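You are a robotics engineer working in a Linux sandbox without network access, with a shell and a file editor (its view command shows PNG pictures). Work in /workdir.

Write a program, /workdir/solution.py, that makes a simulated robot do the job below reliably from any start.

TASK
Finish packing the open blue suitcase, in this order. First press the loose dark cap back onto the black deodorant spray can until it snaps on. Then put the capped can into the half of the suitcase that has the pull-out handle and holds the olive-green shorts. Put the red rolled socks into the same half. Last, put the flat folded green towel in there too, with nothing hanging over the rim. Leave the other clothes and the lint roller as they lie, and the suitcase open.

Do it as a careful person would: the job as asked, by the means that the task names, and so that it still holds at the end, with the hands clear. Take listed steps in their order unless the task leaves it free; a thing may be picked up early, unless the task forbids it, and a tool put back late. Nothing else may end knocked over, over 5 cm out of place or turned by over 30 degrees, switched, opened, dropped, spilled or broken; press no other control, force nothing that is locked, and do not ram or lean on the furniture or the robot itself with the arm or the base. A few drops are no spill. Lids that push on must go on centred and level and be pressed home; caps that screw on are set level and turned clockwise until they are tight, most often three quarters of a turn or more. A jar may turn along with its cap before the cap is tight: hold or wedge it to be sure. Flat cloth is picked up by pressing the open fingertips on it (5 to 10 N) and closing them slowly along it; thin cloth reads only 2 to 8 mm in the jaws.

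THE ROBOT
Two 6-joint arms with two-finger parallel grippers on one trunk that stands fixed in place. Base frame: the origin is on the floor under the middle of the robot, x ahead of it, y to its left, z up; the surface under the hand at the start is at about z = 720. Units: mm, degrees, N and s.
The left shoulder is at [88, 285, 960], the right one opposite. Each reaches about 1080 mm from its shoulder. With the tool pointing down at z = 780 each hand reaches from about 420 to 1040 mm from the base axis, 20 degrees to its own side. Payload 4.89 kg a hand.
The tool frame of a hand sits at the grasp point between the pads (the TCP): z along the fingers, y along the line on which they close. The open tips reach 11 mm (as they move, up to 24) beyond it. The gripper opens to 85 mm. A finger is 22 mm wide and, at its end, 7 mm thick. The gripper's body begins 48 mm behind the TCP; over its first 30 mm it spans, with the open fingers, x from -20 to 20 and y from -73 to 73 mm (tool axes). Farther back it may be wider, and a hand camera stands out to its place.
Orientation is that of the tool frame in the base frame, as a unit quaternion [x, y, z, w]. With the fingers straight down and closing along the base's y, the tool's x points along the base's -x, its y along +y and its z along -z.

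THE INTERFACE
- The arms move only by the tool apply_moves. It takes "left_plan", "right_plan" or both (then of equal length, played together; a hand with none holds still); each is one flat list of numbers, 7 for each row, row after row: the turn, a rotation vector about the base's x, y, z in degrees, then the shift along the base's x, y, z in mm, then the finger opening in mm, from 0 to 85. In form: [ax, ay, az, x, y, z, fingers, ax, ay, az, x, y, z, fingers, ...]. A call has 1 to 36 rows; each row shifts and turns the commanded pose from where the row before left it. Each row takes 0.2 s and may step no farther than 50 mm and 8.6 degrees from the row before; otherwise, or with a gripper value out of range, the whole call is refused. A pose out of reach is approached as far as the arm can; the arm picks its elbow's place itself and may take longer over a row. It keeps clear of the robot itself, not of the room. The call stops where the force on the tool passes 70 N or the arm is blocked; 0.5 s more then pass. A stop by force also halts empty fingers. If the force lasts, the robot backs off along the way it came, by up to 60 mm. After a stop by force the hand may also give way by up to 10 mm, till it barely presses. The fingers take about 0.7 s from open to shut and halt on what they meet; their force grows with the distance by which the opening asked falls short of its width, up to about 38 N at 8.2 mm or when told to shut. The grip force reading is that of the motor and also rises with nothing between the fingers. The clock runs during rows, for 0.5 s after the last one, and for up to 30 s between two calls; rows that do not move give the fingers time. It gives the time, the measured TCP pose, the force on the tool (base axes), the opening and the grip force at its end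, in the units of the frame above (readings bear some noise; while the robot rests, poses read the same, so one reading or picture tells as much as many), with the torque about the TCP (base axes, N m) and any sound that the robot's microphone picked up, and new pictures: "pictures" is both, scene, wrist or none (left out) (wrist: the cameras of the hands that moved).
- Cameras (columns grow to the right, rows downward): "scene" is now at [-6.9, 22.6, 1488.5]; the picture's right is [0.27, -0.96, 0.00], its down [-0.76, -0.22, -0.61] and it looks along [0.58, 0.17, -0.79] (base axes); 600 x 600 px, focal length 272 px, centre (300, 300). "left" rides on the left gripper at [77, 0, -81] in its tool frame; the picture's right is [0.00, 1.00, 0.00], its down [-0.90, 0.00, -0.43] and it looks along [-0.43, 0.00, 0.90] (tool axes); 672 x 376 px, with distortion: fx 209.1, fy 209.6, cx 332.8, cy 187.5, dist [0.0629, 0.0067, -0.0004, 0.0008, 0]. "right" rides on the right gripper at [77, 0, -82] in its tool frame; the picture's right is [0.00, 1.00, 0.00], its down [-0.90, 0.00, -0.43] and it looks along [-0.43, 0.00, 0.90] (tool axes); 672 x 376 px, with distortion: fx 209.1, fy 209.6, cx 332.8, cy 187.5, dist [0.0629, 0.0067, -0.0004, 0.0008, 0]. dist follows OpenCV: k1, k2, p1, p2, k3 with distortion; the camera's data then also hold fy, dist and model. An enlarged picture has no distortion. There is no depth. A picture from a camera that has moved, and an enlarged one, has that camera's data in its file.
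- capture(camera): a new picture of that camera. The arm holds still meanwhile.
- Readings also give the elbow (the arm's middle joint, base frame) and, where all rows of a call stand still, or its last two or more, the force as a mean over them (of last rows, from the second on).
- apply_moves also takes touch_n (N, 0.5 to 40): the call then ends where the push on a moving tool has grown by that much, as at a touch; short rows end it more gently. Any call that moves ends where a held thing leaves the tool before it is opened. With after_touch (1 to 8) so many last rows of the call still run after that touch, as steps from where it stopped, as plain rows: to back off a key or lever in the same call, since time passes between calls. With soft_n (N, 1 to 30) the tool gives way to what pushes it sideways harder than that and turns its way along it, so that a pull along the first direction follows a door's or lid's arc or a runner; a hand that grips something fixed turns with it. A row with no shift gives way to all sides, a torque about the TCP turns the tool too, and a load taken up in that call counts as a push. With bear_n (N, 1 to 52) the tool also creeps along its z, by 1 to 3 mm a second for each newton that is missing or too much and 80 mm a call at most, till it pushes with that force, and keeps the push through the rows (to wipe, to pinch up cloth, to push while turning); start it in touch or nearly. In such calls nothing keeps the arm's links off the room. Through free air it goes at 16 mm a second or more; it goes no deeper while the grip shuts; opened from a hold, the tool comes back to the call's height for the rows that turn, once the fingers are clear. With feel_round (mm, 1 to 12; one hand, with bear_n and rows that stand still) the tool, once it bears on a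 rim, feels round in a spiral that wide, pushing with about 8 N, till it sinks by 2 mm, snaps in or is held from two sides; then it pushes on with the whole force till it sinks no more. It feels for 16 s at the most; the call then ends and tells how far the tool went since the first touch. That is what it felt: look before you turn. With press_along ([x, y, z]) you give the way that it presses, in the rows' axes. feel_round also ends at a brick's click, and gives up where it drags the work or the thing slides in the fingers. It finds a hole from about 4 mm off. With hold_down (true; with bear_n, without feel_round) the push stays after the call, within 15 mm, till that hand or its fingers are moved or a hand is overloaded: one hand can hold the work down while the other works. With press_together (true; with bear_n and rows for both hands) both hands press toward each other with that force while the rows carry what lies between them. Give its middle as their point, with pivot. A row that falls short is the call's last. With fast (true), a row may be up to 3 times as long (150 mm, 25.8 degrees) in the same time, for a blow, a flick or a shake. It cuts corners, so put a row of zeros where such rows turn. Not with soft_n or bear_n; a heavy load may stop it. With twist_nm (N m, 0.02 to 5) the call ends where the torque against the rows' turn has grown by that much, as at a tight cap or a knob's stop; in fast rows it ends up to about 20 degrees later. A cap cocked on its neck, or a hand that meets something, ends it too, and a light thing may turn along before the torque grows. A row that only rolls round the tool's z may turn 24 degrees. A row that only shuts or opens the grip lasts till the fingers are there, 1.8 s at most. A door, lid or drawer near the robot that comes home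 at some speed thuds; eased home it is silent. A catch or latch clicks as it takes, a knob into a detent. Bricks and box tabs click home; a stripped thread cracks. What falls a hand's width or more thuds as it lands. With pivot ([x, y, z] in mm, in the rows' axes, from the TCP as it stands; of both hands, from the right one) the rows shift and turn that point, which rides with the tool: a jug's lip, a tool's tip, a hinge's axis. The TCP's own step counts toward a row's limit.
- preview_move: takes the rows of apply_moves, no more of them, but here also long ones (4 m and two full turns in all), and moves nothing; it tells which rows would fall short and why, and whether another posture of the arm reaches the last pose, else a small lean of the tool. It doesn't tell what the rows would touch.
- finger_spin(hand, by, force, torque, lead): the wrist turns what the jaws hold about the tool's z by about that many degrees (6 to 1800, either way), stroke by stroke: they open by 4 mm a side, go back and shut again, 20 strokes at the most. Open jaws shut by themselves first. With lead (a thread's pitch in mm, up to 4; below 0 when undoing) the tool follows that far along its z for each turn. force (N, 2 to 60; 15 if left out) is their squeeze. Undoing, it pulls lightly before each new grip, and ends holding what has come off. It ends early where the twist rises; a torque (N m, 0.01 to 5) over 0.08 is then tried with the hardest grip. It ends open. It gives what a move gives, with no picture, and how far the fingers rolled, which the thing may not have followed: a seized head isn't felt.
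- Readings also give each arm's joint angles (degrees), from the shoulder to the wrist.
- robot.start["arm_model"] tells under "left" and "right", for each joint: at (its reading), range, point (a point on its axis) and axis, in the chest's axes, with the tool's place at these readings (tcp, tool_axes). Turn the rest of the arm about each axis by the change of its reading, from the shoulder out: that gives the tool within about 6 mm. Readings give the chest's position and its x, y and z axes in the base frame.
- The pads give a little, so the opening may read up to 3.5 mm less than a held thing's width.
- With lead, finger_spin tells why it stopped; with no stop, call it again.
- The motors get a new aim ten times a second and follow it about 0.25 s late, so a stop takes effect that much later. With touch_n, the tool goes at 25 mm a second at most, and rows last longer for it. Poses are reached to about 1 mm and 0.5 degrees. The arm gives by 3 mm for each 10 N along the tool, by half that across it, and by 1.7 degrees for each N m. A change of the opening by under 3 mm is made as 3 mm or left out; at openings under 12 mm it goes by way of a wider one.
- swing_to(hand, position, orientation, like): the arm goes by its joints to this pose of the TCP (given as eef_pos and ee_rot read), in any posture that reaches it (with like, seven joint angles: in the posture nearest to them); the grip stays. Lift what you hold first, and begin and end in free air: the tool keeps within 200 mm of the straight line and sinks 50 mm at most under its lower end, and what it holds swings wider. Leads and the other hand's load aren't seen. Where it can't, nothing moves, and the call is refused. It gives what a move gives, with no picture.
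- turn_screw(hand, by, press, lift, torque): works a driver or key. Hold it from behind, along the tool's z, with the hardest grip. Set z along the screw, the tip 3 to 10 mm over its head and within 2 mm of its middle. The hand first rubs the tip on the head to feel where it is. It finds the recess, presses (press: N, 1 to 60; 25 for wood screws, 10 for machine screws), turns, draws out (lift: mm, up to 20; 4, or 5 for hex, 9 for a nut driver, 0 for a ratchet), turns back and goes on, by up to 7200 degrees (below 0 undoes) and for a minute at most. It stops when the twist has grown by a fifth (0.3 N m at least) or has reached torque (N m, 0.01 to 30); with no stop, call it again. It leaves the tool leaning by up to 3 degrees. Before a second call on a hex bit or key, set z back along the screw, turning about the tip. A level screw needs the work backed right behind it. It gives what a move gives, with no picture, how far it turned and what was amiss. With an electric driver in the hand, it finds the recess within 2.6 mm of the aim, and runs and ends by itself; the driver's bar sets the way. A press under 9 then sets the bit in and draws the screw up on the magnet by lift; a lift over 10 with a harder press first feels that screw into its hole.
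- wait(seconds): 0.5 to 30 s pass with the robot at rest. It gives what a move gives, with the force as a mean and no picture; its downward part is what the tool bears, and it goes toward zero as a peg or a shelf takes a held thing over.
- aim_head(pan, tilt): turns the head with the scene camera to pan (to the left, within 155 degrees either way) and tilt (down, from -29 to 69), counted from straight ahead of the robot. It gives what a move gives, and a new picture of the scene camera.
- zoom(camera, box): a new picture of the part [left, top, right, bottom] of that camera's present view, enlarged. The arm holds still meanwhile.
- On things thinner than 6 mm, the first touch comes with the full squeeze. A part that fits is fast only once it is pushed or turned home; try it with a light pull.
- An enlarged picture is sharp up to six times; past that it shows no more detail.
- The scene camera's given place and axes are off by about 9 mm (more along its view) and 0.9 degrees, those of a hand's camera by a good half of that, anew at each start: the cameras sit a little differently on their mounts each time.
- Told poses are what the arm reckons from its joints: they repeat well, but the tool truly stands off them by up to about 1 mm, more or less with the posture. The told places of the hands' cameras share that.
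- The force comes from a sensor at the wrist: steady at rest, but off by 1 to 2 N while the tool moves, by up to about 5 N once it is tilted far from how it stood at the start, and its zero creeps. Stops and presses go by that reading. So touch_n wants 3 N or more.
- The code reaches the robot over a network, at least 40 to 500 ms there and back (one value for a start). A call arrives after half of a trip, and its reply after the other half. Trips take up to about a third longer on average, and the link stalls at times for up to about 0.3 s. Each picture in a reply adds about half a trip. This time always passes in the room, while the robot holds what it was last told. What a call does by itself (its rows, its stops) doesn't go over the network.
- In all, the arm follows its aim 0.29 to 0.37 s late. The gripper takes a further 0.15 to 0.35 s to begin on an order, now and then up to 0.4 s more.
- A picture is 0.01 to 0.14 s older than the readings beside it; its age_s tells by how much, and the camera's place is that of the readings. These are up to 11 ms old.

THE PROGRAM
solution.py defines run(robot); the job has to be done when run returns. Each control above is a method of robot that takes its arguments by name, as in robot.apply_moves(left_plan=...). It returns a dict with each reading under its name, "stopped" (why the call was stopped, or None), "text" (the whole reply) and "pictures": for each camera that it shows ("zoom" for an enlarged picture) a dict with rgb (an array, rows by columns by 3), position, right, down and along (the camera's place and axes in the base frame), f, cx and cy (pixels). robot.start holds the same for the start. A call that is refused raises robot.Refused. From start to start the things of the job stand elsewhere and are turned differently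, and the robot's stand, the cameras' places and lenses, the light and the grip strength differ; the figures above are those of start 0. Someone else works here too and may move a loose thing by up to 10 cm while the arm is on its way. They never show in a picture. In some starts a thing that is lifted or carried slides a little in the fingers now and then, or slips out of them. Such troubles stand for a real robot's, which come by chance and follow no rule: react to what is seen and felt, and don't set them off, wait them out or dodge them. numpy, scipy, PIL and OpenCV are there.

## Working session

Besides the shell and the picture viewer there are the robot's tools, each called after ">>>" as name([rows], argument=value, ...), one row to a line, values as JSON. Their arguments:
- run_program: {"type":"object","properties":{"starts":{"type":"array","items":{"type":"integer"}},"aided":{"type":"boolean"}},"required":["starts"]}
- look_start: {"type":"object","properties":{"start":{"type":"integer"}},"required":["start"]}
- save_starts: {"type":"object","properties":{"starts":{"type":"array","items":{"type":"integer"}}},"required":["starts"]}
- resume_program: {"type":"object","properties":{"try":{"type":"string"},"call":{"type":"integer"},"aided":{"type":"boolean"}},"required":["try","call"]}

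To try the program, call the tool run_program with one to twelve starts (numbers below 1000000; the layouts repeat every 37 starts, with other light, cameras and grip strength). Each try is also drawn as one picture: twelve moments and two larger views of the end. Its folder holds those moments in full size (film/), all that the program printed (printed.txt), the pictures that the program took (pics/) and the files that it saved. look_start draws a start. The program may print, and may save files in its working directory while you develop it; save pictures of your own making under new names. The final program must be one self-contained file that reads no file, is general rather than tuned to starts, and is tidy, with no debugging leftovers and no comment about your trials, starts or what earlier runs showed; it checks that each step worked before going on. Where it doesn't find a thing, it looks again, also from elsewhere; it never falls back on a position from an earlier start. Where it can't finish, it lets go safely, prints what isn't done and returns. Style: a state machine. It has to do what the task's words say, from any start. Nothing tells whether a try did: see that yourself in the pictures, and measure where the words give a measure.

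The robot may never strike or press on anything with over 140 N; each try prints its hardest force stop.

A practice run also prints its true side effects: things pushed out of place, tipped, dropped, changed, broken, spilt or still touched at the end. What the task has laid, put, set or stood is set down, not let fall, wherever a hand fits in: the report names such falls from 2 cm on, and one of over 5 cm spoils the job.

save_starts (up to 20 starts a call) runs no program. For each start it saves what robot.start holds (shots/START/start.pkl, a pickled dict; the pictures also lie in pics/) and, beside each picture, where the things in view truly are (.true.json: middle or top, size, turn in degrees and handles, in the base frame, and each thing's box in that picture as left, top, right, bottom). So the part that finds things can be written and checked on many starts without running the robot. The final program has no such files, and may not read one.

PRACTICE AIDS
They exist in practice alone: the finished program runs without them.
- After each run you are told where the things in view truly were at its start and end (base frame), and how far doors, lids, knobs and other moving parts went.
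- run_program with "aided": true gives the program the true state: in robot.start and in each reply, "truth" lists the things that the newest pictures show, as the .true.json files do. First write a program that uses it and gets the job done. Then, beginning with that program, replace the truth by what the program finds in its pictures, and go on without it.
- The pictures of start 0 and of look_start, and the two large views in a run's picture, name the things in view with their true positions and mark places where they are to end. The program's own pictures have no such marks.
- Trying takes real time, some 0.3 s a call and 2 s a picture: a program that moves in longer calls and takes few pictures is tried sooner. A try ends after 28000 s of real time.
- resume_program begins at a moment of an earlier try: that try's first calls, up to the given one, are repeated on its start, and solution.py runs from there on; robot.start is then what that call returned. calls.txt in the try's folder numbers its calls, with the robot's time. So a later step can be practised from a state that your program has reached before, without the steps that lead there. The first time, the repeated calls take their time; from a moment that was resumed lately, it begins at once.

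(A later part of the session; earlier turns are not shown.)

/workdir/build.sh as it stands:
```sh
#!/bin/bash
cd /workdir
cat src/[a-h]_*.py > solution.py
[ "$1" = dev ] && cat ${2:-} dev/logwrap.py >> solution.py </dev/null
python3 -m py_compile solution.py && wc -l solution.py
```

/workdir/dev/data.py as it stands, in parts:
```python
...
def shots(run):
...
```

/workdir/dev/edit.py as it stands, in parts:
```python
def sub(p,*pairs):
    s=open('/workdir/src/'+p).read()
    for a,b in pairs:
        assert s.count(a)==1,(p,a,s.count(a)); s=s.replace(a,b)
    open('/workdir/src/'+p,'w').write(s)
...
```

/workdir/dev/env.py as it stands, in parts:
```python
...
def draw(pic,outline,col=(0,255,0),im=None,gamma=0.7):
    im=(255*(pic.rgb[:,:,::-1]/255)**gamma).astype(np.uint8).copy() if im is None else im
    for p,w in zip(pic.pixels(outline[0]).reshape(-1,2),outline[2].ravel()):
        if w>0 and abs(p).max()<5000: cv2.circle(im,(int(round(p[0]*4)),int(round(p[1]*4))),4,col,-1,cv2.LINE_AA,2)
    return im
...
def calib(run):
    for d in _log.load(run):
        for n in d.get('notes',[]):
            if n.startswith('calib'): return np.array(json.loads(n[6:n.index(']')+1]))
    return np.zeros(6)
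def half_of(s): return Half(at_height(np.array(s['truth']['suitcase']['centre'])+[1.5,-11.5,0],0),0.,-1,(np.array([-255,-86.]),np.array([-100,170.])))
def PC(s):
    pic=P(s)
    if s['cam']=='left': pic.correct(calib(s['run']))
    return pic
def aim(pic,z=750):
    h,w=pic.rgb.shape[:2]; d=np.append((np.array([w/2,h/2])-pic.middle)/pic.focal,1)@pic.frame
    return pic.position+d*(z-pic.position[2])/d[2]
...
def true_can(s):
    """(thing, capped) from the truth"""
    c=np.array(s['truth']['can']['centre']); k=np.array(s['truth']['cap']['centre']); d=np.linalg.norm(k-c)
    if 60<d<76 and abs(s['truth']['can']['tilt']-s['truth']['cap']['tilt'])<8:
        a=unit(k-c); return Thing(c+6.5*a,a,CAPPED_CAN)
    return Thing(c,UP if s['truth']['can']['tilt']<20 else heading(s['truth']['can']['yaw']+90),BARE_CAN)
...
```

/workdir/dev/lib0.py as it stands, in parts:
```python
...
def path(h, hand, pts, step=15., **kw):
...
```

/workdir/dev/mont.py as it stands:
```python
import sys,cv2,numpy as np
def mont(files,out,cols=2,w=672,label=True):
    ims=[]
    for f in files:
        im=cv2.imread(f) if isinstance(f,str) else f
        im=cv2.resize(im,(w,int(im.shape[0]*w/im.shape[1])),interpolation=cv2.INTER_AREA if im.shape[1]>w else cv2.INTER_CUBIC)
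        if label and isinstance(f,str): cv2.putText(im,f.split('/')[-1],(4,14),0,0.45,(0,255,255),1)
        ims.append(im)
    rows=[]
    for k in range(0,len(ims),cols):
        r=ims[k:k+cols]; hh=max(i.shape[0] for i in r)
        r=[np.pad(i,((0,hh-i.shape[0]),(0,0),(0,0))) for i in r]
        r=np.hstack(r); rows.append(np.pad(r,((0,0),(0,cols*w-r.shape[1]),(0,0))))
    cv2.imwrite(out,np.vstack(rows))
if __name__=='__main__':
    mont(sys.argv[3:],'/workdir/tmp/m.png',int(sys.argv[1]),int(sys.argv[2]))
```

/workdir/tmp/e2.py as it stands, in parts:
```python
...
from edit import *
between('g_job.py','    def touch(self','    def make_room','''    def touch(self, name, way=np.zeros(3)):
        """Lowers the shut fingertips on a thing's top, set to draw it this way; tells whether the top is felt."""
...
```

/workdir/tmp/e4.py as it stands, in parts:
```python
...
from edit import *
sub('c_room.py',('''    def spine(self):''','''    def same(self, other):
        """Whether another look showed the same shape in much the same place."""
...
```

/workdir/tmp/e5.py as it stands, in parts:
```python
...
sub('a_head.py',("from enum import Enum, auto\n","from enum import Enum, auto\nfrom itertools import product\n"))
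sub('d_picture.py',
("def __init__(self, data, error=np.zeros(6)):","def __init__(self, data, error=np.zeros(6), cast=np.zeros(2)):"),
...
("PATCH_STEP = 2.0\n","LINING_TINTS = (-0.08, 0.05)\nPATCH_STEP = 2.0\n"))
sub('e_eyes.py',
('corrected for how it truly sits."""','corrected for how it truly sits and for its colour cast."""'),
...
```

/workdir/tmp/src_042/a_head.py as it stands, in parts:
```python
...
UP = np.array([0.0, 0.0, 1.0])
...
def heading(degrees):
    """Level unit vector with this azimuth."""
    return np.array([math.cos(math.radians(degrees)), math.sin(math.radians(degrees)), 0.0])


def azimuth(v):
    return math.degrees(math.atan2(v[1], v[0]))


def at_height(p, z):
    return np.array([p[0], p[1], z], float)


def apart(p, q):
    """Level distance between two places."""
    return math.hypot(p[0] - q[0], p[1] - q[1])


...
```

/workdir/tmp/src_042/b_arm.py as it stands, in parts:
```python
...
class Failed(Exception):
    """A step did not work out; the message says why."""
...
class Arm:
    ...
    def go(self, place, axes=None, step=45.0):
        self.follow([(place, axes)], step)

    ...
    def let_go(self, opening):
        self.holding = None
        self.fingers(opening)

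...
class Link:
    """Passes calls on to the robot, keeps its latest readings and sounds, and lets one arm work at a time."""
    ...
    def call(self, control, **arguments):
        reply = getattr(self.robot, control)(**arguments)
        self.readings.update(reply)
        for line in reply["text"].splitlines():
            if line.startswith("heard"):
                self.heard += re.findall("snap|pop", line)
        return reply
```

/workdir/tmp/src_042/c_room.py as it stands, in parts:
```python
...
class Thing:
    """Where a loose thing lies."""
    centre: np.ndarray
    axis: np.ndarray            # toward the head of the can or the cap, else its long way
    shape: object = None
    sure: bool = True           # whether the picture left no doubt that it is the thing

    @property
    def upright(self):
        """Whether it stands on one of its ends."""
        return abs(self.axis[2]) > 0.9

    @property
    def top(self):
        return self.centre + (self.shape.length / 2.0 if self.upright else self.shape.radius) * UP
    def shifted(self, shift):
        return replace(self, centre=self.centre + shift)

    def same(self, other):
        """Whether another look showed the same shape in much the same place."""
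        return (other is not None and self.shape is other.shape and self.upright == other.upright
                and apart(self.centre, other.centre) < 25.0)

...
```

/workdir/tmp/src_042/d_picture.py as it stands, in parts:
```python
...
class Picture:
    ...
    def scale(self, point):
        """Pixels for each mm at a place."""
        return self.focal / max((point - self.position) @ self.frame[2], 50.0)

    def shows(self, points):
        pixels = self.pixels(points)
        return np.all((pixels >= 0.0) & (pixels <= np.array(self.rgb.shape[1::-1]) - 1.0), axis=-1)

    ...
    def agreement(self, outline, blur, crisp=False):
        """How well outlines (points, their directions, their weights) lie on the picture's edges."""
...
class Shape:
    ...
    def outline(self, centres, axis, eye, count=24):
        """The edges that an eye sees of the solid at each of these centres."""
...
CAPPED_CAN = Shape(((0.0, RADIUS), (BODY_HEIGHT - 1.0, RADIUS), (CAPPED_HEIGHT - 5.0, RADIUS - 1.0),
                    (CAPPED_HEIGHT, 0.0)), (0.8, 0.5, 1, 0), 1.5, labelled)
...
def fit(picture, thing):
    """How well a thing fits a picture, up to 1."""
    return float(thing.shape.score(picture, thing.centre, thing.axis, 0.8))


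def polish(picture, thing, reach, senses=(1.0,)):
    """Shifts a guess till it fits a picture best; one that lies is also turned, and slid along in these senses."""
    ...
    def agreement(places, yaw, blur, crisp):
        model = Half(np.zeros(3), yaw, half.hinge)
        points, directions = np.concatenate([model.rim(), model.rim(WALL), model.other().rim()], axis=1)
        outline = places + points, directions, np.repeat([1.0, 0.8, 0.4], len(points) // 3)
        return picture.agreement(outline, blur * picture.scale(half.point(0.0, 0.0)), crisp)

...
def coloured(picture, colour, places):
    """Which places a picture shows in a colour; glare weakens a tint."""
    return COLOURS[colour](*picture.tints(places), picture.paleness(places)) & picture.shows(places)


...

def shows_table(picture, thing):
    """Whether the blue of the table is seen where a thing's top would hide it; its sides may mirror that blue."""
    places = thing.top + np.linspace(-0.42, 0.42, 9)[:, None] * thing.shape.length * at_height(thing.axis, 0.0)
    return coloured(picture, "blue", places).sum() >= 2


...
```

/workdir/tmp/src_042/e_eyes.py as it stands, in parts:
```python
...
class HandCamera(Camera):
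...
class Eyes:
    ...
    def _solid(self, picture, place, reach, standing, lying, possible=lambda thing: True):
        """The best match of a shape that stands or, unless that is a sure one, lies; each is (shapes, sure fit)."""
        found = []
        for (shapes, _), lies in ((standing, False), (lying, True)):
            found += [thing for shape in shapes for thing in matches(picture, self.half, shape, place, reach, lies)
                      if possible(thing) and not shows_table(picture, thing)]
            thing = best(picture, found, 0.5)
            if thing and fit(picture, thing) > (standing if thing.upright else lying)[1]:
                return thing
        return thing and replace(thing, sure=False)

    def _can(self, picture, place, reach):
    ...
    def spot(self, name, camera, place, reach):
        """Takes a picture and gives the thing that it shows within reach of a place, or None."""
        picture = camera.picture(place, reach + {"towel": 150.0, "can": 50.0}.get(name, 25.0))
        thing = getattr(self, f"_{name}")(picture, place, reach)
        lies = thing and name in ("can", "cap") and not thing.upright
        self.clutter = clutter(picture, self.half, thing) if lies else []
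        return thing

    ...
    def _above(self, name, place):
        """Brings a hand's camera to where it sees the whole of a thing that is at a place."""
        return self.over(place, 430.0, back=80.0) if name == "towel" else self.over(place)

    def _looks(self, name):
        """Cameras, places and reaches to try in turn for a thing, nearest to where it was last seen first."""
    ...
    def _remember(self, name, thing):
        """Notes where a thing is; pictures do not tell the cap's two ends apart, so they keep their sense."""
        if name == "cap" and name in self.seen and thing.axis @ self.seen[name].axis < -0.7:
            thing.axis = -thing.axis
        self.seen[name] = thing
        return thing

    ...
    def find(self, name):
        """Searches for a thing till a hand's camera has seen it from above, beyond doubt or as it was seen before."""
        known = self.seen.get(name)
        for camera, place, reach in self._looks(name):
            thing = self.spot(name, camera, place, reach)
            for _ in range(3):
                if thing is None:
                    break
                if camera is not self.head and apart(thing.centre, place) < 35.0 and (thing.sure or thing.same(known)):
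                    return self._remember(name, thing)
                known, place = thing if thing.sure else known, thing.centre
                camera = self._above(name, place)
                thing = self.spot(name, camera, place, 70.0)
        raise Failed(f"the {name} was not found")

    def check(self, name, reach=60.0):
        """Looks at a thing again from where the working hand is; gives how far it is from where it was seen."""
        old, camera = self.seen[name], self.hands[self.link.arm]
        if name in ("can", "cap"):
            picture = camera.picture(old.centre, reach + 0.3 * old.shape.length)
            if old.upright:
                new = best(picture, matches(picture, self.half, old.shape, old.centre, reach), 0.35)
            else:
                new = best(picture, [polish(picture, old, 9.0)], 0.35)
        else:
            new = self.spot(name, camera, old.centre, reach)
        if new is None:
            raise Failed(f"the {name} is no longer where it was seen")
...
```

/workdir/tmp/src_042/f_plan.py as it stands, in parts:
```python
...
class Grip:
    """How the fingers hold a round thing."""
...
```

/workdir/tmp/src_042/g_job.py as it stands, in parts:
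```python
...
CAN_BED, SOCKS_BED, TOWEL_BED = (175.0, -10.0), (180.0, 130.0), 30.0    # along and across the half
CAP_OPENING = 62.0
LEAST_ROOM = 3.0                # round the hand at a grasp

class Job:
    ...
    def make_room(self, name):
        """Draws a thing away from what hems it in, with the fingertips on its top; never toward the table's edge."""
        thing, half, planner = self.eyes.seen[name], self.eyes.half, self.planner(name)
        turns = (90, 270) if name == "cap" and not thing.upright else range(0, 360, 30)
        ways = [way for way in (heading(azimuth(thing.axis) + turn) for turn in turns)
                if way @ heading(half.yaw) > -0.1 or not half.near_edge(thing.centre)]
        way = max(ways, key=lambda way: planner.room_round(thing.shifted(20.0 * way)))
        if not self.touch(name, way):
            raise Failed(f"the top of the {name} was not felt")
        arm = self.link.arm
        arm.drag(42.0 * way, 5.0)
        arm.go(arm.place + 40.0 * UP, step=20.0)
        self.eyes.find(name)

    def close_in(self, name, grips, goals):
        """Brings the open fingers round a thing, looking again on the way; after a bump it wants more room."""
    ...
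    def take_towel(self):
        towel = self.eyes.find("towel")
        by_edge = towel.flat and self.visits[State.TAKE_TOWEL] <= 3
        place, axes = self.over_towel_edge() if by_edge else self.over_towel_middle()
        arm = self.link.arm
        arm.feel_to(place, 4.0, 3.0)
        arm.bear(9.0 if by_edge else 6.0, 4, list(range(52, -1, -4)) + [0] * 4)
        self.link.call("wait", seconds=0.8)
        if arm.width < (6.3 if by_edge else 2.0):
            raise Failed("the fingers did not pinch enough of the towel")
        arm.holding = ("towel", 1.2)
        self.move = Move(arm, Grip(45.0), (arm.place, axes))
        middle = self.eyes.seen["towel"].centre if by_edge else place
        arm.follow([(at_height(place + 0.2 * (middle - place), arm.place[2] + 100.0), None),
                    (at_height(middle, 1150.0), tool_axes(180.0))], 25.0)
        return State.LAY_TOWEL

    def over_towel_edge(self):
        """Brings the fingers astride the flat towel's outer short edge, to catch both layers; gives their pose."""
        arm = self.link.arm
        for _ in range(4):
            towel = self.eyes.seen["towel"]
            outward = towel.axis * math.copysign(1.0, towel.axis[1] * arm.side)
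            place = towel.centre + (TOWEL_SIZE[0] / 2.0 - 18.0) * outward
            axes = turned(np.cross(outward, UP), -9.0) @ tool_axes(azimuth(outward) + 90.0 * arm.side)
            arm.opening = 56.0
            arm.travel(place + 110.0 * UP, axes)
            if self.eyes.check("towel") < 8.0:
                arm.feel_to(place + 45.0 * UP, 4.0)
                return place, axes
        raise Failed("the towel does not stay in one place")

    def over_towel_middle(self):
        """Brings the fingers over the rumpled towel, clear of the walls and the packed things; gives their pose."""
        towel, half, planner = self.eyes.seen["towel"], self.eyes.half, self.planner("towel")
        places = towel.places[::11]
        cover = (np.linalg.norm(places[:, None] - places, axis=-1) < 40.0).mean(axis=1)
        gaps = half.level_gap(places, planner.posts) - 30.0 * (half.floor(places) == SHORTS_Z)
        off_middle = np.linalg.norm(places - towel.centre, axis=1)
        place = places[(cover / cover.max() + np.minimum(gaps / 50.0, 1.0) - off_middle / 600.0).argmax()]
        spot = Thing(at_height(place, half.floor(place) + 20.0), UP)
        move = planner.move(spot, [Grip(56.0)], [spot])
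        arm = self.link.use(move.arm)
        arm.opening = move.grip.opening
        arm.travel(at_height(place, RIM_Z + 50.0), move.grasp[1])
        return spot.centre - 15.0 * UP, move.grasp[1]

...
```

```bash
cd /workdir && cat > tmp/t60.py <<'E'
exec(open('/workdir/dev/env.py').read())
ss=[s for s in shots('043_start29') if 58<=s['n']<=80]
ims=[]
for s in ss:
    if s['cam']!='left': continue
    pic=PC(s); t=true_can(s); half=half_of(s)
    if not pic.shows(t.centre): continue
    t=polish(pic,Thing(at_height(t.centre,744),heading(azimuth(t.axis)),CAPPED_CAN),6.0)
    blur=0.8*pic.scale(t.centre)
    e=pic.agreement(CAPPED_CAN.outline(t.centre,t.axis,pic.position,48),blur)
    o=CAPPED_CAN.outline(t.centre,t.axis,pic.position,48)
    print(s['n'],t.centre.round(1),'fit %.2f edges %.2f shown %.2f'%(fit(pic,t),e,pic.shows(o[0]).mean()),pic.position.round(),aim(pic).round())
    ims.append(draw(pic,CAPPED_CAN.outline(t.centre,t.axis,pic.position,16)))
mont(ims[:4],'tmp/m.png',2,600)
E
python3 tmp/t60.py; python3 dev/log.py 043_start29 55 64
```

```text
75 [255.8 -21.8 744. ] fit 0.55 edges 0.71 shown 1.00 [ 333.  136. 1086.] [330.  44. 750.]
77 [255.6 -21.9 744. ] fit 0.54 edges 0.64 shown 1.00 [ 266.   12. 1046.] [257. -18. 750.]
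79 [255.8 -21.9 744. ] fit 0.55 edges 0.64 shown 1.00 [ 265.   13. 1045.] [257. -17. 750.]
55 110.2 pack_can  [300.2,70.6,804.5] Fz 0.5 w 47.2  can[301,71,797]t0 cap[301,71,864]t0
56 112.5 pack_can touch=8.0 [299.3,70.5,838.4] Fz -1.4 w 47.2  can[300,71,831]t0 cap[300,71,898]t0
57 114.6 pack_can  [382.0,70.5,973.9] Fz -1.2 w 47.2  can[382,71,967]t0 cap[383,71,1034]t0
58 118.8 pack_can  [381.8,70.4,973.8] Fz 0.1 w 33.1  heard: thud, thud can[260,-19,744]t90 cap[205,-58,744]t90
     > ! Slipped the can slipped out of the fingers
59 120.3 pack_can  [381.8,70.4,973.8] Fz 0.2 w 48.0  can[260,-19,744]t90 cap[205,-58,744]t90
60 121.3 pack_can  [381.8,70.4,973.8] Fz -0.1 w 48.0  can[260,-19,744]t90 cap[205,-58,744]t90
61 124.6 size_up  [428.3,69.4,966.8] Fz 0.0 w 85.2  can[260,-19,744]t90 cap[205,-58,744]t90
62 zoom left can[260,-19,744]t90 cap[205,-58,744]t90
     > best 0.23 0.22 ; best 0.32 0.30 ; spot can left None
63 130.1 size_up  [429.3,640.4,1099.6] Fz 0.0 w 85.2  can[260,-19,744]t90
64 zoom scene can[260,-19,744]t90
```

View /workdir/tmp/m.png

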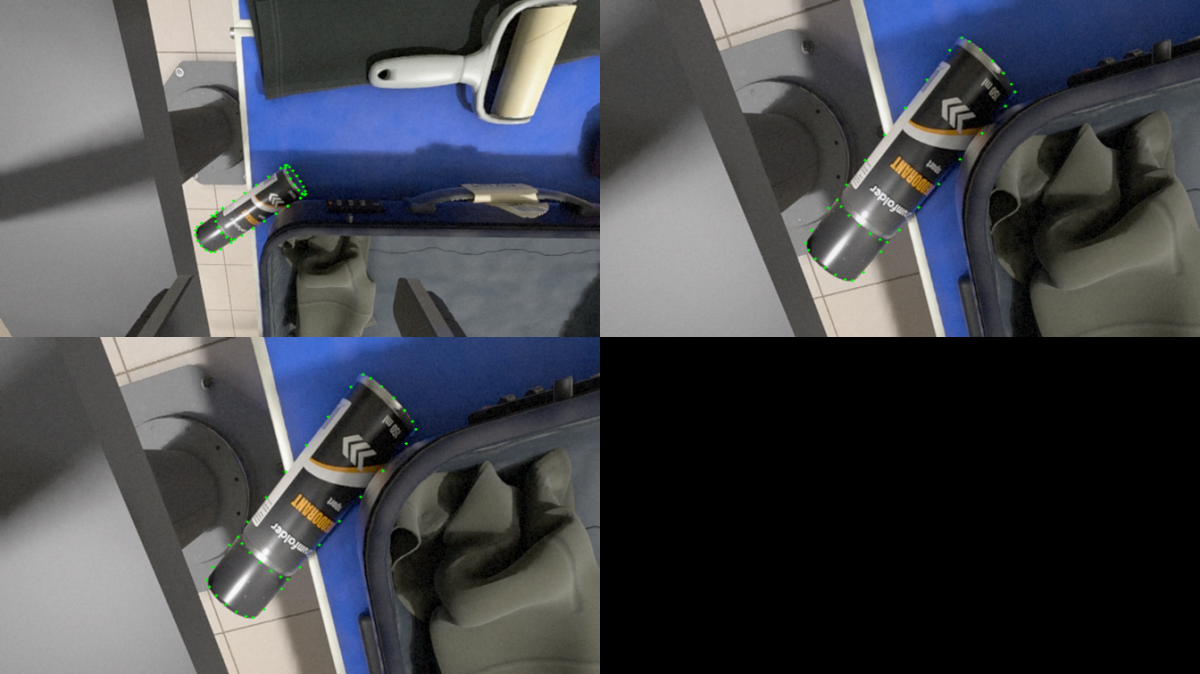

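```bash
cd /workdir && cat > tmp/e7.py <<'E'
import sys; sys.path.insert(0,'/workdir/dev')
from edit import sub,between
sub('d_picture.py',
('''def shows_table(picture, thing):
    """Whether the blue of the table is seen where a thing's top would hide it; its sides may mirror that blue."""
''','''def shows_colour(picture, thing):
    """Whether the table's blue or the socks' red is seen where a thing's top would be; its sides may mirror them."""
'''),
('''    return coloured(picture, "blue", places).sum() >= 2
''','''    return coloured(picture, "blue", places).sum() >= 2 or coloured(picture, "red", places).sum() >= 5
'''))
sub('c_room.py',
('''    sure: bool = True           # whether the picture left no doubt that it is the thing
''','''    doubt: float = 0.0          # how far its fit in the picture fell short of a sure one
'''))
sub('e_eyes.py',
('not shows_table(picture, thing)]','not shows_colour(picture, thing)]'),
('''            if thing and fit(picture, thing) > (standing if thing.upright else lying)[1]:
                return thing
        return thing and replace(thing, sure=False)
''','''            if thing:
                thing.doubt = max((standing if thing.upright else lying)[1] - fit(picture, thing), 0.0)
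                if not thing.doubt:
                    break
        return thing
'''),
('''        """Searches for a thing till a hand's camera has seen it from above, beyond doubt or as it was seen before."""
        known = self.seen.get(name)
        for camera, place, reach in self._looks(name):
            thing = self.spot(name, camera, place, reach)
            for _ in range(3):
                if thing is None:
                    break
                if camera is not self.head and apart(thing.centre, place) < 35.0 and (thing.sure or thing.same(known)):
                    return self._remember(name, thing)
                known, place = thing if thing.sure else known, thing.centre
                camera = self._above(name, place)
                thing = self.spot(name, camera, place, 70.0)
        raise Failed(f"the {name} was not found")
''','''        """Searches for a thing till a hand's camera has seen it from above, beyond doubt or as it was seen before.

        Where no look leaves it beyond doubt, the best of the doubtful matches gets one more look.
        """
        known, doubtful = self.seen.get(name), []
        for camera, place, reach in self._looks(name):
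            thing = self.spot(name, camera, place, reach)
            for _ in range(3):
                if thing is None:
                    break
                if camera is not self.head and apart(thing.centre, place) < 35.0:
                    if not thing.doubt or thing.same(known):
                        return self._remember(name, thing)
                    doubtful.append(thing)
                    if len(doubtful) > 1 and thing.same(doubtful[-2]):
                        break
                known, place = known if thing.doubt else thing, thing.centre
                camera = self._above(name, place)
                thing = self.spot(name, camera, place, 70.0)
        if doubtful:
            known = min(doubtful, key=lambda thing: thing.doubt)
            thing = self.spot(name, self._above(name, known.centre), known.centre, 70.0)
            if known.same(thing):
                return self._remember(name, thing)
        raise Failed(f"the {name} was not found")
'''))
sub('g_job.py',
('''        if arm.width < (6.3 if by_edge else 2.0):
''','''        if arm.width < (6.3 if by_edge else 2.0):
            arm.let_go(TOWEL_OPENING)
'''),
('''CAP_OPENING = 62.0
''','''CAP_OPENING, TOWEL_OPENING = 62.0, 56.0
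'''),
('            arm.opening = 56.0\n','            arm.opening = TOWEL_OPENING\n'),
('[Grip(56.0)]','[Grip(TOWEL_OPENING)]'))
E
python3 tmp/e7.py && grep -n "sure" src/*.py dev/logwrap.py; cat tmp/pinch.py | head -30
```

```text
src/c_room.py:11:    doubt: float = 0.0          # how far its fit in the picture fell short of a sure one
src/e_eyes.py:119:        """The best match of a shape that stands or, unless that is a sure one, lies; each is (shapes, sure fit)."""
src/e_eyes.py:281:        """Looks into the half from above and measures its rim anew; gives the picture."""
import glob,json,numpy as np
for f in sorted(glob.glob('runs/0[2-9]*/log.jsonl')):
    L=[json.loads(l) for l in open(f)]
    for i,d in enumerate(L):
        if d['state']=='take_towel' and d['kw'].get('bear_n')==9.0:
            T=[t for dd in L[:i] for t in dd.get('truth') or [] if t['name']=='folded towel']
            if T: 
                c=T[-1]['centre']; p=L[i-1]
                print(f.split('/')[1][:14].ljust(14),'w',L[i+1]['left_gripper_width'],'in',round(c[1]+150-d['left_eef_pos'][1],1),'dx',round(d['left_eef_pos'][0]-c[0],1),'z',p['left_eef_pos'][2],d['left_eef_pos'][2],'Fz',p['left_contact_force'][2],'g',L[i+1]['left_grasp_force'],'dt',round(d['t']-p['t'],1))
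            break
```

```bash
cd /workdir && python3 - <<'E'
import sys; sys.path.insert(0,'/workdir/dev')
from edit import sub
sub('g_job.py',
('''        arm.go(arm.place + 40.0 * UP, step=20.0)
        self.eyes.find(name)
''','''        arm.go(arm.place + 40.0 * UP, step=20.0)
        self.eyes.seen[name] = thing.shifted(30.0 * way)
        self.eyes.find(name)
'''))
E
cat > dev/mkresume.py <<'E'
"""python3 dev/mkresume.py RUN -> tmp/inject.py (cap already snapped, hand camera calibrated as in RUN)"""
import sys
exec(open('/workdir/dev/env.py').read())
open('/workdir/tmp/inject.py','w').write(f'''

_init = Link.__init__
def _resumed(self, robot):
    _init(self, robot); self.heard = ['snap']
    w = [self.readings[h + '_gripper_width'] for h in ('left', 'right')]
    self.call('apply_moves', left_plan=[0.0] * 6 + [min(85.0, w[0])], right_plan=[0.0] * 6 + [min(85.0, w[1])], pictures='both')
Link.__init__ = _resumed
_cinit = HandCamera.__init__
def _cal0(self, link, arm):
    _cinit(self, link, arm)
    if arm.name == 'left': self.error = np.array({calib(sys.argv[1]).tolist()})
HandCamera.__init__ = _cal0
''')
E
python3 dev/mkresume.py 043_start29 && cat tmp/inject.py && ./build.sh dev tmp/inject.py; sed -n 55,66p runs/043_start29/calls.txt | cut -c1-120
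```

```text
_init = Link.__init__
def _resumed(self, robot):
    _init(self, robot); self.heard = ['snap']
    w = [self.readings[h + '_gripper_width'] for h in ('left', 'right')]
    self.call('apply_moves', left_plan=[0.0] * 6 + [min(85.0, w[0])], right_plan=[0.0] * 6 + [min(85.0, w[1])], pictures='both')
Link.__init__ = _resumed
_cinit = HandCamera.__init__
def _cal0(self, link, arm):
    _cinit(self, link, arm)
    if arm.name == 'left': self.error = np.array([0.88, -4.49, 2.17, 0.45, -0.06, -0.38])
HandCamera.__init__ = _cal0
1582 solution.py
55 110.2 s apply_moves
56 112.5 s apply_moves
57 114.6 s apply_moves
58 118.8 s apply_moves
59 120.3 s apply_moves
60 121.3 s apply_moves
61 124.6 s apply_moves
62 124.8 s zoom
63 130.1 s apply_moves
64 130.3 s zoom
65 138.3 s aim_head
66 138.6 s zoom
```

>>> resume_program(try="043_start29", call=61, aided=true)

```text
start 29: the program ran to its end; ended at 497 s after 136 calls; force stops 0; side effects: none; picture: runs/044_start29/film.png
truly, at the start (base frame, mm): deodorant can middle [298.0, 70.0, 797.0], turned 175.0 degrees; suitcase middle [561.0, -184.0, 780.0], turned -90.0 degrees; clean rolled socks middle [750.0, 70.0, 748.0]; folded towel middle [402.0, 600.0, 725.0], its own corners [[507.0, 751.0, 723.0], [499.0, 749.0, 729.0], [500.0, 451.0, 728.0], [503.0, 453.0, 723.0]], 53% lying open; dirt-bike t-shirt middle [589.0, 277.0, 726.0], its own corners (two of the hem, then the upper outer ends) [[279.0, 222.0, 731.0], [278.0, 219.0, 727.0], [778.0, 245.0, 725.0], [758.0, 372.0, 732.0]], the middle of its top edge [858.0, 323.0, 722.0], 51% lying open; grey lint roller roll middle [582.0, 163.0, 748.0], turned to -0.7 degrees (shut 0.0, open 360.0); lint roller middle [505.0, 158.0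, 745.0], turned -86.0 degrees; baggage label middle [578.0, 17.0, 816.0], its own corners [[547.0, 16.0, 794.0], [618.0, 19.0, 798.0], [587.0, 17.0, 829.0], [564.0, 17.0, 835.0]], 24% lying open; suitcase pull handle middle [457.0, -198.0, 734.0], slid to 0.0 (shut 0.0, open 400.0); olive shorts middle [381.0, -156.0, 770.0], its own corners (two of the hem, then the upper outer ends) [[308.0, -39.0, 792.0], [308.0, -257.0, 756.0], [466.0, -234.0, 747.0], [423.0, -24.0, 747.0]], the middle of its top edge [424.0, -155.0, 747.0], 27% lying open
truly, at the end (base frame, mm): deodorant can middle [739.0, -198.0, 770.0], turned 180.0 degrees; suitcase middle [564.0, -184.0, 780.0], turned -90.0 degrees; clean rolled socks middle [743.0, -66.0, 774.0]; folded towel middle [602.0, -177.0, 755.0], its own corners [[686.0, -50.0, 749.0], [686.0, -26.0, 749.0], [719.0, -304.0, 749.0], [713.0, -253.0, 749.0]], 48% lying open; lock-side suitcase hook middle [405.0, -810.0, 815.0], turned to 90.0 degrees (shut 0.0, open 90.0); suitcase lid middle [562.0, -603.0, 750.0], turned to 180.0 degrees (shut 0.0, open 180.0)
truly, parts that move: grey lint roller roll turns from 0 (shut) to 360 (open) degrees: -0.7 at the start, -0.7 to -0.7 on the way, -0.7 at the end; suitcase pull handle slides from 0 (shut) to 400 (open) mm: 0 at the start, 0 to 0 on the way, 0 at the end; suitcase lid turns from 0 (shut) to 180 (open) degrees: 180 at the start, 180 to 180 on the way, 180 at the end; pull handle release button slides from 0 (shut) to 4 (open) mm: -0 at the start, -0 to -0 on the way, -0 at the end; third lock dial turns from 0 (shut) to 324 (open) degrees: 252 at the start, 252 to 252 on the way, 252 at the end; second lock dial turns from 0 (shut) to 324 (open) degrees: 72 at the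 start, 72 to 72 on the way, 72 at the end; first lock dial turns from 0 (shut) to 324 (open) degrees: 144 at the start, 144 to 144 on the way, 144 at the end; lock-side suitcase hook turns from 0 (shut) to 90 (open) degrees: 90 at the start, 90 to 90 on the way, 90 at the end
call 33 t 217.7 PACK_CAN: the can does not come free
end inspect t 497.0 calls 137 cpu 53
```

```bash
cd /workdir && python3 dev/log.py 044_start29 0 100 | cut -c1-230
```

```text
0 124.6  start  [427.9,69.4,966.7] Fz 0.0 w 85.2  can[260,-19,744]t90 cap[205,-58,744]t90
1 125.6  R pictu=both [429.7,-640.2,1100.5] Fz 0.0 w 85.2  can[260,-19,744]t90 cap[205,-58,744]t90
2 130.6 survey  [431.6,639.1,1099.5] Fz 0.0 w 85.2  can[260,-19,744]t90
3 zoom scene can[260,-19,744]t90
4 zoom scene can[260,-19,744]t90
     > best 0.29 0.27 ; best 0.29 0.27 ; spot can scene None
5 139.9 survey aim_head pan=44.994646755176454 tilt=43.08723278909235 [431.5,639.1,1099.5] Fz 0.2 w 85.2  can[260,-19,744]t90
6 zoom scene can[260,-19,744]t90
     > best 0.47 0.45 ; best 0.47 0.45 ; spot can scene None
7 149.3 survey aim_head pan=-43.600173347335506 tilt=44.462319960446166 [431.5,639.1,1099.5] Fz 0.3 w 85.2  can[260,-19,744]t90
8 zoom scene can[260,-19,744]t90
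     > best 0.48 0.45 ; best 0.48 0.45 ; spot can scene None
9 zoom left can[260,-19,744]t90
     > best 0.23 0.21 ; best 0.37 0.34 ; spot can left None
10 zoom right can[260,-19,744]t90
     > best 0.21 0.15 ; best 0.36 0.35 ; spot can right None
11 167.1 survey  [585.1,55.7,1006.9] Fz 0.6 w 85.2  can[260,-19,744]t90
12 zoom left can[260,-19,744]t90
     > best 0.38 0.26 ; best 0.50 0.47 ; spot can left None
13 172.3 survey  [578.0,288.2,1007.2] Fz 0.0 w 85.2  can[260,-19,744]t90
14 zoom left can[260,-19,744]t90
     > best 0.31 0.28 ; best 0.31 0.28 ; spot can left None
15 178.0 survey  [326.8,54.6,1007.5] Fz 0.2 w 85.2  can[260,-19,744]t90 cap[205,-58,744]t90
16 zoom left can[260,-19,744]t90 cap[205,-58,744]t90
     > best 0.39 0.38 ; best 0.53 0.39 ; spot can left capped [256.7, -21.3, 744.0] -145 err [-3.3, -2.3, 0.0]
17 182.3 survey  [256.1,-67.0,966.5] Fz 0.5 w 85.2  can[260,-19,744]t90 cap[205,-58,744]t90
18 zoom left can[260,-19,744]t90 cap[205,-58,744]t90
     > best 0.41 0.35 ; best 0.53 0.53 ; spot can left capped [255.2, -21.5, 744.0] -145 err [-4.8, -2.5, 0.0]
19 184.8 survey  [254.8,-66.8,967.8] Fz 0.1 w 85.2  can[260,-19,744]t90 cap[205,-58,744]t90
20 zoom left can[260,-19,744]t90 cap[205,-58,744]t90
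     > best 0.40 0.35 ; best 0.59 0.59 ; spot can left capped [254.7, -21.3, 744.0] -144 err [-5.3, -2.3, 0.0]
21 189.4 survey  [563.9,-128.2,1118.0] Fz 0.2 w 85.2  can[260,-19,744]t90
22 zoom left can[260,-19,744]t90
23 193.5 size_up  [241.7,-65.5,965.5] Fz 0.6 w 85.2  can[260,-19,744]t90 cap[205,-58,744]t90
24 zoom left can[260,-19,744]t90 cap[205,-58,744]t90
     > best 0.47 0.42 ; best 0.56 0.48 ; spot can left capped [254.7, -21.3, 744.0] -144 err [-5.3, -2.3, 0.0] ; plan left o62.0 sl90.0 room 7 z [0.3, -0.4, -0.87] goal [738.0, -203.0, 770.0]
25 201.1 pack_can  [226.3,20.7,930.9] Fz 0.9 w 62.0  can[260,-19,744]t90 cap[205,-58,744]t90
26 zoom left can[260,-19,744]t90 cap[205,-58,744]t90
     > best 0.54 ; check can 0.7 capped [255.1, -21.8, 744.0] -145 err [-4.9, -2.8, 0.0]
27 206.3 pack_can touch=4.0 [223.7,17.9,831.0] Fz 0.7 w 62.0  can[260,-19,744]t90 cap[205,-58,744]t90
28 zoom left can[260,-19,744]t90 cap[205,-58,744]t90
     > best 0.50 ; check can 1.5 capped [256.3, -22.6, 744.0] -144 err [-3.7, -3.6, 0.0]
29 211.8 pack_can touch=4.0 [254.0,-18.3,754.0] Fz 1.3 w 62.0 stopped in row 19 (left h can[260,-19,744]t90 cap[205,-58,744]t90
30 213.4 pack_can  [253.6,-17.5,754.8] Fz 3.4 w 48.0  can[261,-20,744]t90 cap[208,-61,744]t90
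31 215.2 pack_can touch=8.0 [253.1,-15.9,766.6] Fz -0.7 w 48.0 stopped in row 5 (left ha can[260,-19,756]t91 cap[208,-60,755]t91
32 216.3 pack_can  [254.5,-18.7,755.6] Fz 0.0 w 48.0  can[262,-21,745]t95 cap[211,-65,740]t95
33 217.7 pack_can  [254.5,-18.7,755.7] Fz 0.5 w 62.0  can[265,-20,744]t90 cap[215,-65,744]t90
     > ! Failed the can does not come free
34 219.2 pack_can  [252.7,-17.4,755.1] Fz -1.0 w 76.0  can[265,-20,744]t90 cap[215,-65,744]t90
35 221.7 pack_can  [254.7,-19.0,955.1] Fz 0.5 w 76.8  can[265,-20,744]t90 cap[215,-65,744]t90
36 223.8 size_up  [288.9,9.3,968.1] Fz 0.7 w 85.2  can[265,-20,744]t90 cap[215,-65,744]t90
37 zoom left can[265,-20,744]t90 cap[215,-65,744]t90
     > best 0.37 0.31 ; best 0.60 0.39 ; spot can left capped [260.1, -23.2, 744.0] -138 err [-4.9, -3.2, 0.0] ; plan left o62.0 sl-90.0 room -1 z [0.34, -0.37, -0.87] goal [738.0, -203.0, 770.0] ; plan left o0.0 sl90.0 room 9 z [
38 228.2 pack_can  [288.8,9.2,968.1] Fz 0.6 w 0.0  can[265,-20,744]t90 cap[215,-65,744]t90
39 233.3 pack_can  [252.6,-28.9,914.9] Fz 0.7 w 0.0  can[265,-20,744]t90 cap[215,-65,744]t90
40 238.4 pack_can touch=6.0 [252.9,-28.8,812.4] Fz 0.6 w 0.0  can[265,-20,744]t90 cap[215,-65,744]t90
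41 240.7 pack_can touch=3.5 [252.6,-28.7,791.3] Fz 1.8 w 0.0 stopped in row 7 (left ha can[265,-21,744]t90 cap[215,-65,744]t90
42 243.8 pack_can bear_=5.0 [265.9,9.9,791.2] Fz 5.1 w 0.0  can[279,18,744]t90 cap[229,-27,744]t90
43 245.1 pack_can  [266.3,11.4,830.0] Fz 0.1 w 0.0  can[279,18,744]t90 cap[229,-27,744]t90
44 247.2 pack_can  [255.6,-38.9,967.0] Fz 0.5 w 85.2  can[279,18,744]t90 cap[229,-27,744]t90
45 zoom left can[279,18,744]t90 cap[229,-27,744]t90
     > best 0.37 0.35 ; best 0.71 0.71 ; spot can left capped [274.8, 14.6, 744.0] -138 err [-4.2, -3.4, 0.0] ; plan left o75.0 sl90.0 room -4 z [0.33, -0.37, -0.87] goal [738.0, -203.0, 770.0] ; plan left o0.0 sl90.0 room 16 z [0
46 251.6 pack_can  [255.9,-38.8,967.0] Fz 0.2 w 0.0  can[279,18,744]t90 cap[229,-27,744]t90
47 254.0 pack_can  [265.8,15.0,916.5] Fz 0.4 w 0.0  can[279,18,744]t90 cap[229,-27,744]t90
48 259.3 pack_can touch=6.0 [266.0,14.8,810.8] Fz 0.3 w 0.0  can[279,18,744]t90 cap[229,-27,744]t90
49 261.5 pack_can touch=3.5 [265.2,14.1,791.5] Fz 1.1 w 0.0 stopped in row 8 (left ha can[279,18,744]t90 cap[229,-27,744]t90
50 264.6 pack_can bear_=5.0 [296.1,41.7,789.7] Fz 3.0 w 0.0  can[294,23,744]t90 cap[242,-19,744]t90
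51 265.9 pack_can  [296.9,41.4,828.7] Fz 0.2 w 0.0  can[294,23,744]t90 cap[242,-19,744]t90
52 268.0 pack_can  [256.7,13.4,967.8] Fz 0.0 w 85.2  can[294,23,744]t90 cap[242,-19,744]t90
53 zoom left can[294,23,744]t90 cap[242,-19,744]t90
     > best 0.40 0.37 ; best 0.73 0.73 ; spot can left capped [289.9, 19.9, 744.0] -141 err [-4.1, -3.1, 0.0] ; plan right o62.0 sl90.0 room -2 z [0.31, -0.39, -0.87] goal [738.0, -203.0, 770.0] ; plan left o0.0 sl70.0 room 18 z [
54 272.0 pack_can  [256.9,13.4,967.7] Fz 0.3 w 0.0  can[294,23,744]t90 cap[242,-19,744]t90
55 274.3 pack_can  [284.9,22.5,917.5] Fz 0.4 w 0.0  can[294,23,744]t90 cap[242,-19,744]t90
56 279.6 pack_can touch=6.0 [285.0,22.3,809.4] Fz 0.7 w 0.0  can[294,23,744]t90 cap[242,-19,744]t90
57 281.6 pack_can touch=3.5 [285.0,22.9,793.9] Fz 1.7 w 0.0 stopped in row 6 (left ha can[294,23,744]t90 cap[242,-19,744]t90
58 284.7 pack_can bear_=5.0 [301.5,57.1,782.8] Fz 0.8 w 0.0  can[313,31,744]t90 cap[260,-10,744]t90
59 285.9 pack_can  [302.3,58.1,823.1] Fz 0.4 w 0.0  can[313,31,744]t90 cap[260,-10,744]t90
60 288.7 pack_can  [267.3,15.6,966.9] Fz -0.1 w 84.8  can[313,31,744]t90 cap[260,-10,744]t90
61 zoom left can[313,31,744]t90 cap[260,-10,744]t90
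     > best 0.40 0.30 ; best 0.80 0.80 ; spot can left capped [309.0, 27.8, 744.0] -142 err [-4.0, -3.2, 0.0] ; plan left o75.0 sl90.0 room -8 z [0.31, -0.39, -0.87] goal [738.0, -203.0, 770.0] ; plan left o0.0 sl70.0 room 17 z [0
62 292.8 pack_can  [267.4,15.7,967.0] Fz 0.0 w 0.0  can[313,31,744]t90 cap[260,-10,744]t90
63 295.1 pack_can  [304.4,31.3,917.9] Fz 0.4 w 0.0  can[313,31,744]t90 cap[260,-10,744]t90
64 300.3 pack_can touch=6.0 [304.1,31.2,809.7] Fz 0.7 w 0.0  can[313,31,744]t90 cap[260,-10,744]t90
65 302.4 pack_can touch=3.5 [304.4,31.1,793.6] Fz 0.9 w 0.0 stopped in row 7 (left ha can[313,31,744]t90 cap[260,-10,744]t90
66 305.5 pack_can bear_=5.0 [320.5,65.5,784.8] Fz 3.2 w 0.0  can[332,42,744]t90 cap[274,8,744]t90
67 306.7 pack_can  [320.3,65.7,824.3] Fz 0.5 w 0.0  can[333,40,744]t90 cap[275,6,744]t90
68 309.4 pack_can  [287.8,24.5,967.1] Fz 0.0 w 85.2  can[333,40,744]t90 cap[275,6,744]t90
69 zoom left can[333,40,744]t90 cap[275,6,744]t90
     > best 0.37 0.30 ; best 0.79 0.79 ; spot can left capped [328.9, 37.8, 744.0] -149 err [-4.1, -2.2, 0.0] ; plan left o75.0 sl90.0 room -8 z [0.26, -0.43, -0.87] goal [738.0, -203.0, 770.0] ; plan left o0.0 sl70.0 room 9 z [-0
70 313.9 pack_can  [288.0,24.5,967.2] Fz 0.0 w 0.0  can[333,40,744]t90 cap[275,6,744]t90
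71 315.9 pack_can  [329.5,38.8,916.7] Fz 0.4 w 0.0  can[333,40,744]t90 cap[275,6,744]t90
72 321.2 pack_can touch=6.0 [329.4,38.3,810.9] Fz 0.6 w 0.0  can[333,40,744]t90 cap[275,6,744]t90
73 323.3 pack_can touch=3.5 [329.5,38.4,793.7] Fz 0.9 w 0.0 stopped in row 7 (left ha can[332,42,744]t90 cap[274,8,744]t90
74 326.3 pack_can bear_=5.0 [349.1,73.6,793.9] Fz 13.5 w 0.0  can[352,74,744]t90 cap[294,39,744]t90
75 327.6 pack_can  [349.2,74.4,830.0] Fz 0.5 w 0.0  can[350,77,744]t90 cap[293,42,744]t90
76 329.9 pack_can  [311.1,32.0,967.9] Fz 0.0 w 85.2  can[350,77,744]t90 cap[293,42,744]t90
77 zoom left can[350,77,744]t90 cap[293,42,744]t90
     > best 0.30 0.28 ; best 0.85 0.85 ; spot can left capped [345.3, 74.4, 744.0] -149 err [-4.7, -2.6, 0.0] ; plan left o75.0 sl90.0 room 10 z [0.13, -0.22, -0.97] goal [738.0, -203.0, 770.0]
78 337.6 pack_can  [332.8,95.9,929.6] Fz 0.7 w 75.1  can[350,77,744]t90 cap[293,42,744]t90
79 zoom left can[350,77,744]t90 cap[293,42,744]t90
     > best 0.71 ; check can 3.6 capped [341.9, 73.0, 744.0] -149 err [-8.1, -4.0, 0.0]
80 342.8 pack_can touch=4.0 [333.2,96.0,838.2] Fz 1.0 w 75.1  can[350,77,744]t90 cap[293,42,744]t90
81 zoom left can[350,77,744]t90 cap[293,42,744]t90
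     > best 0.69 ; check can 3.7 capped [345.2, 74.7, 744.0] -149 err [-4.8, -2.3, 0.0]
82 348.1 pack_can touch=4.0 [345.3,76.0,746.5] Fz 0.6 w 75.1  can[350,77,744]t90 cap[293,42,744]t90
83 350.4 pack_can  [344.9,76.4,748.0] Fz 6.7 w 47.2  can[350,78,744]t90 cap[292,43,744]t90
84 352.6 pack_can touch=8.0 [344.8,76.4,780.6] Fz -1.0 w 47.2  can[350,78,777]t90 cap[292,43,777]t90
85 354.7 pack_can  [344.3,76.3,959.4] Fz -1.1 w 47.2  can[350,76,949]t87 cap[292,43,953]t87
86 359.0 pack_can  [588.7,-97.6,954.9] Fz -1.1 w 47.2  can[592,-93,943]t86 cap[591,-160,947]t86
87 361.6 pack_can  [737.6,-203.6,918.4] Fz -0.6 w 47.2  can[741,-199,906]t86 cap[740,-266,911]t86
88 364.5 pack_can touch=6.0 [737.7,-202.9,872.8] Fz -1.2 w 47.2  can[741,-198,860]t86 cap[740,-265,865]t86
89 369.3 pack_can touch=4.5 [737.4,-201.7,783.9] Fz -0.7 w 47.2 stopped in row 21 (left h can[741,-197,771]t89 cap[741,-264,771]t89
90 370.8 pack_can  [737.3,-201.9,784.1] Fz 0.5 w 67.6  can[739,-198,770]t90 cap[739,-265,770]t90
91 373.3 pack_can  [712.9,-202.4,954.6] Fz 0.3 w 67.6  can[739,-198,770]t90 cap[739,-265,770]t90
92 375.5 pack_can  [716.0,-163.4,967.5] Fz 0.1 w 85.2  can[739,-198,770]t90 cap[739,-265,770]t90
93 zoom left can[739,-198,770]t90 cap[739,-265,770]t90
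     > best 0.25 0.25 ; best 0.79 0.79 ; spot can left capped [739.4, -202.9, 770.0] -90 err [0.4, -4.9, 0.0]
94 382.8 pack_socks  [429.2,640.0,1100.0] Fz 0.4 w 85.2  can[739,-198,770]t90
95 384.6 pack_socks aim_head pan=11.7763376389246 tilt=52.949263924661054 [429.7,639.6,1099.8] Fz 0.4 w 85.2  can[739,-198,770]t90
96 zoom scene can[739,-198,770]t90
     > spot socks scene  [751.1, 75.2, 748.0] -176 err [1.1, 5.2, 0.0]
97 390.2 pack_socks  [762.7,32.0,967.6] Fz 0.0 w 85.2  can[739,-198,770]t90 cap[739,-265,770]t90
98 zoom left can[739,-198,770]t90 cap[739,-265,770]t90
     > spot socks left  [750.8, 69.5, 748.0] 105 err [0.8, -0.5, 0.0] ; plan left o80.0 sl90.0 room 13 z [0.0, 0.0, -1.0] goal [743.0, -63.0, 774.0]
99 392.9 pack_socks  [750.8,69.3,928.7] Fz 0.7 w 80.3  can[739,-198,770]t90 cap[739,-265,770]t90
100 zoom left can[739,-198,770]t90 cap[739,-265,770]t90
```

View /workdir/runs/044_start29/film.png

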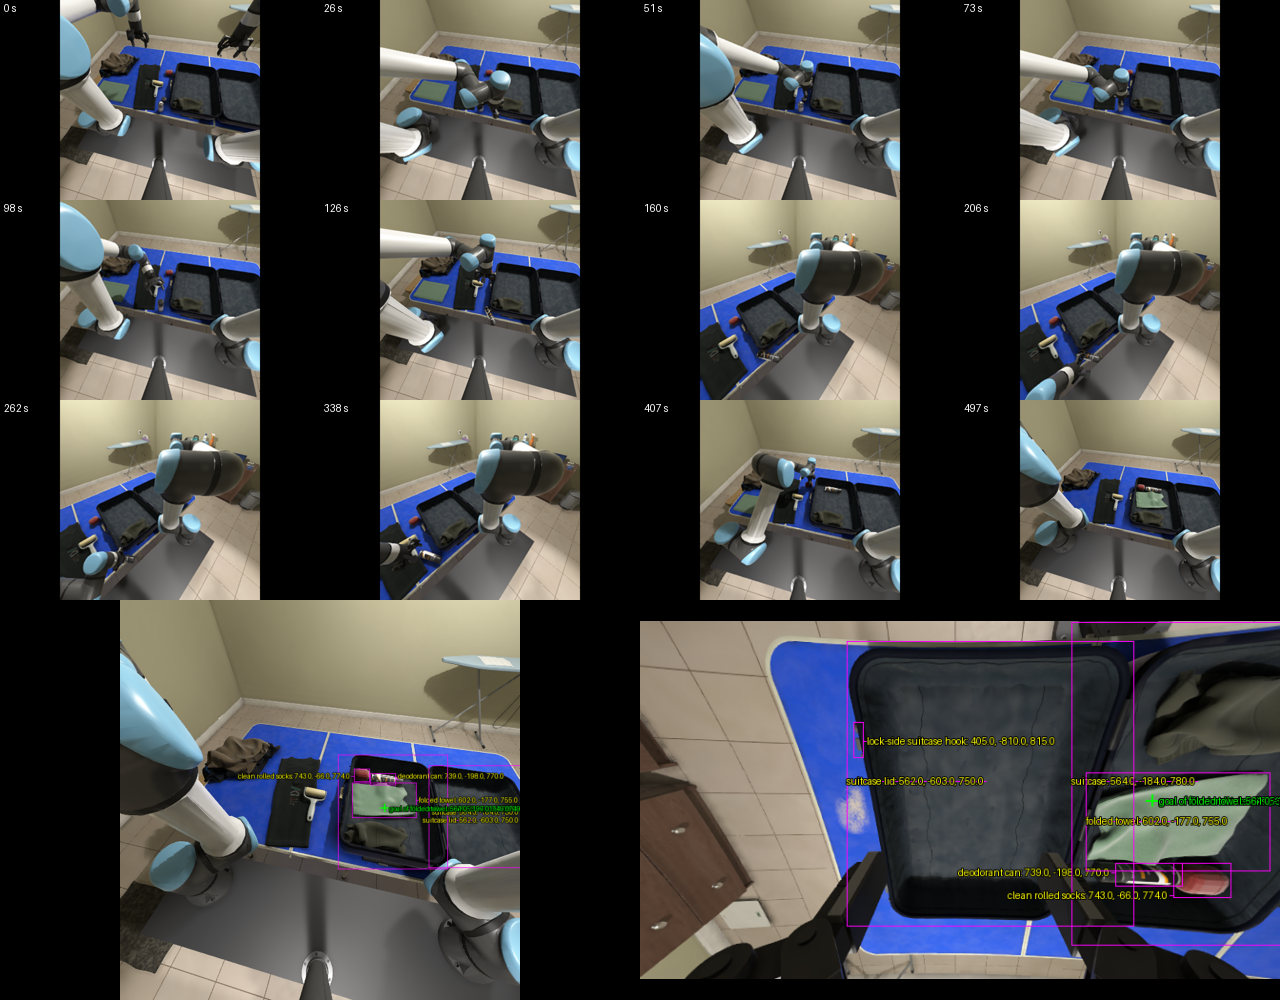

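```bash
cd /workdir && ./build.sh && awk 'length>120' solution.py | wc -l && (python3 -m pyflakes solution.py 2>&1 | head) ; rm -rf tmp/src_045 && cp -r src tmp/src_045 && cp solution.py tmp/solution_045.py
```

```text
1506 solution.py
0
python3.13: No module named pyflakes
```

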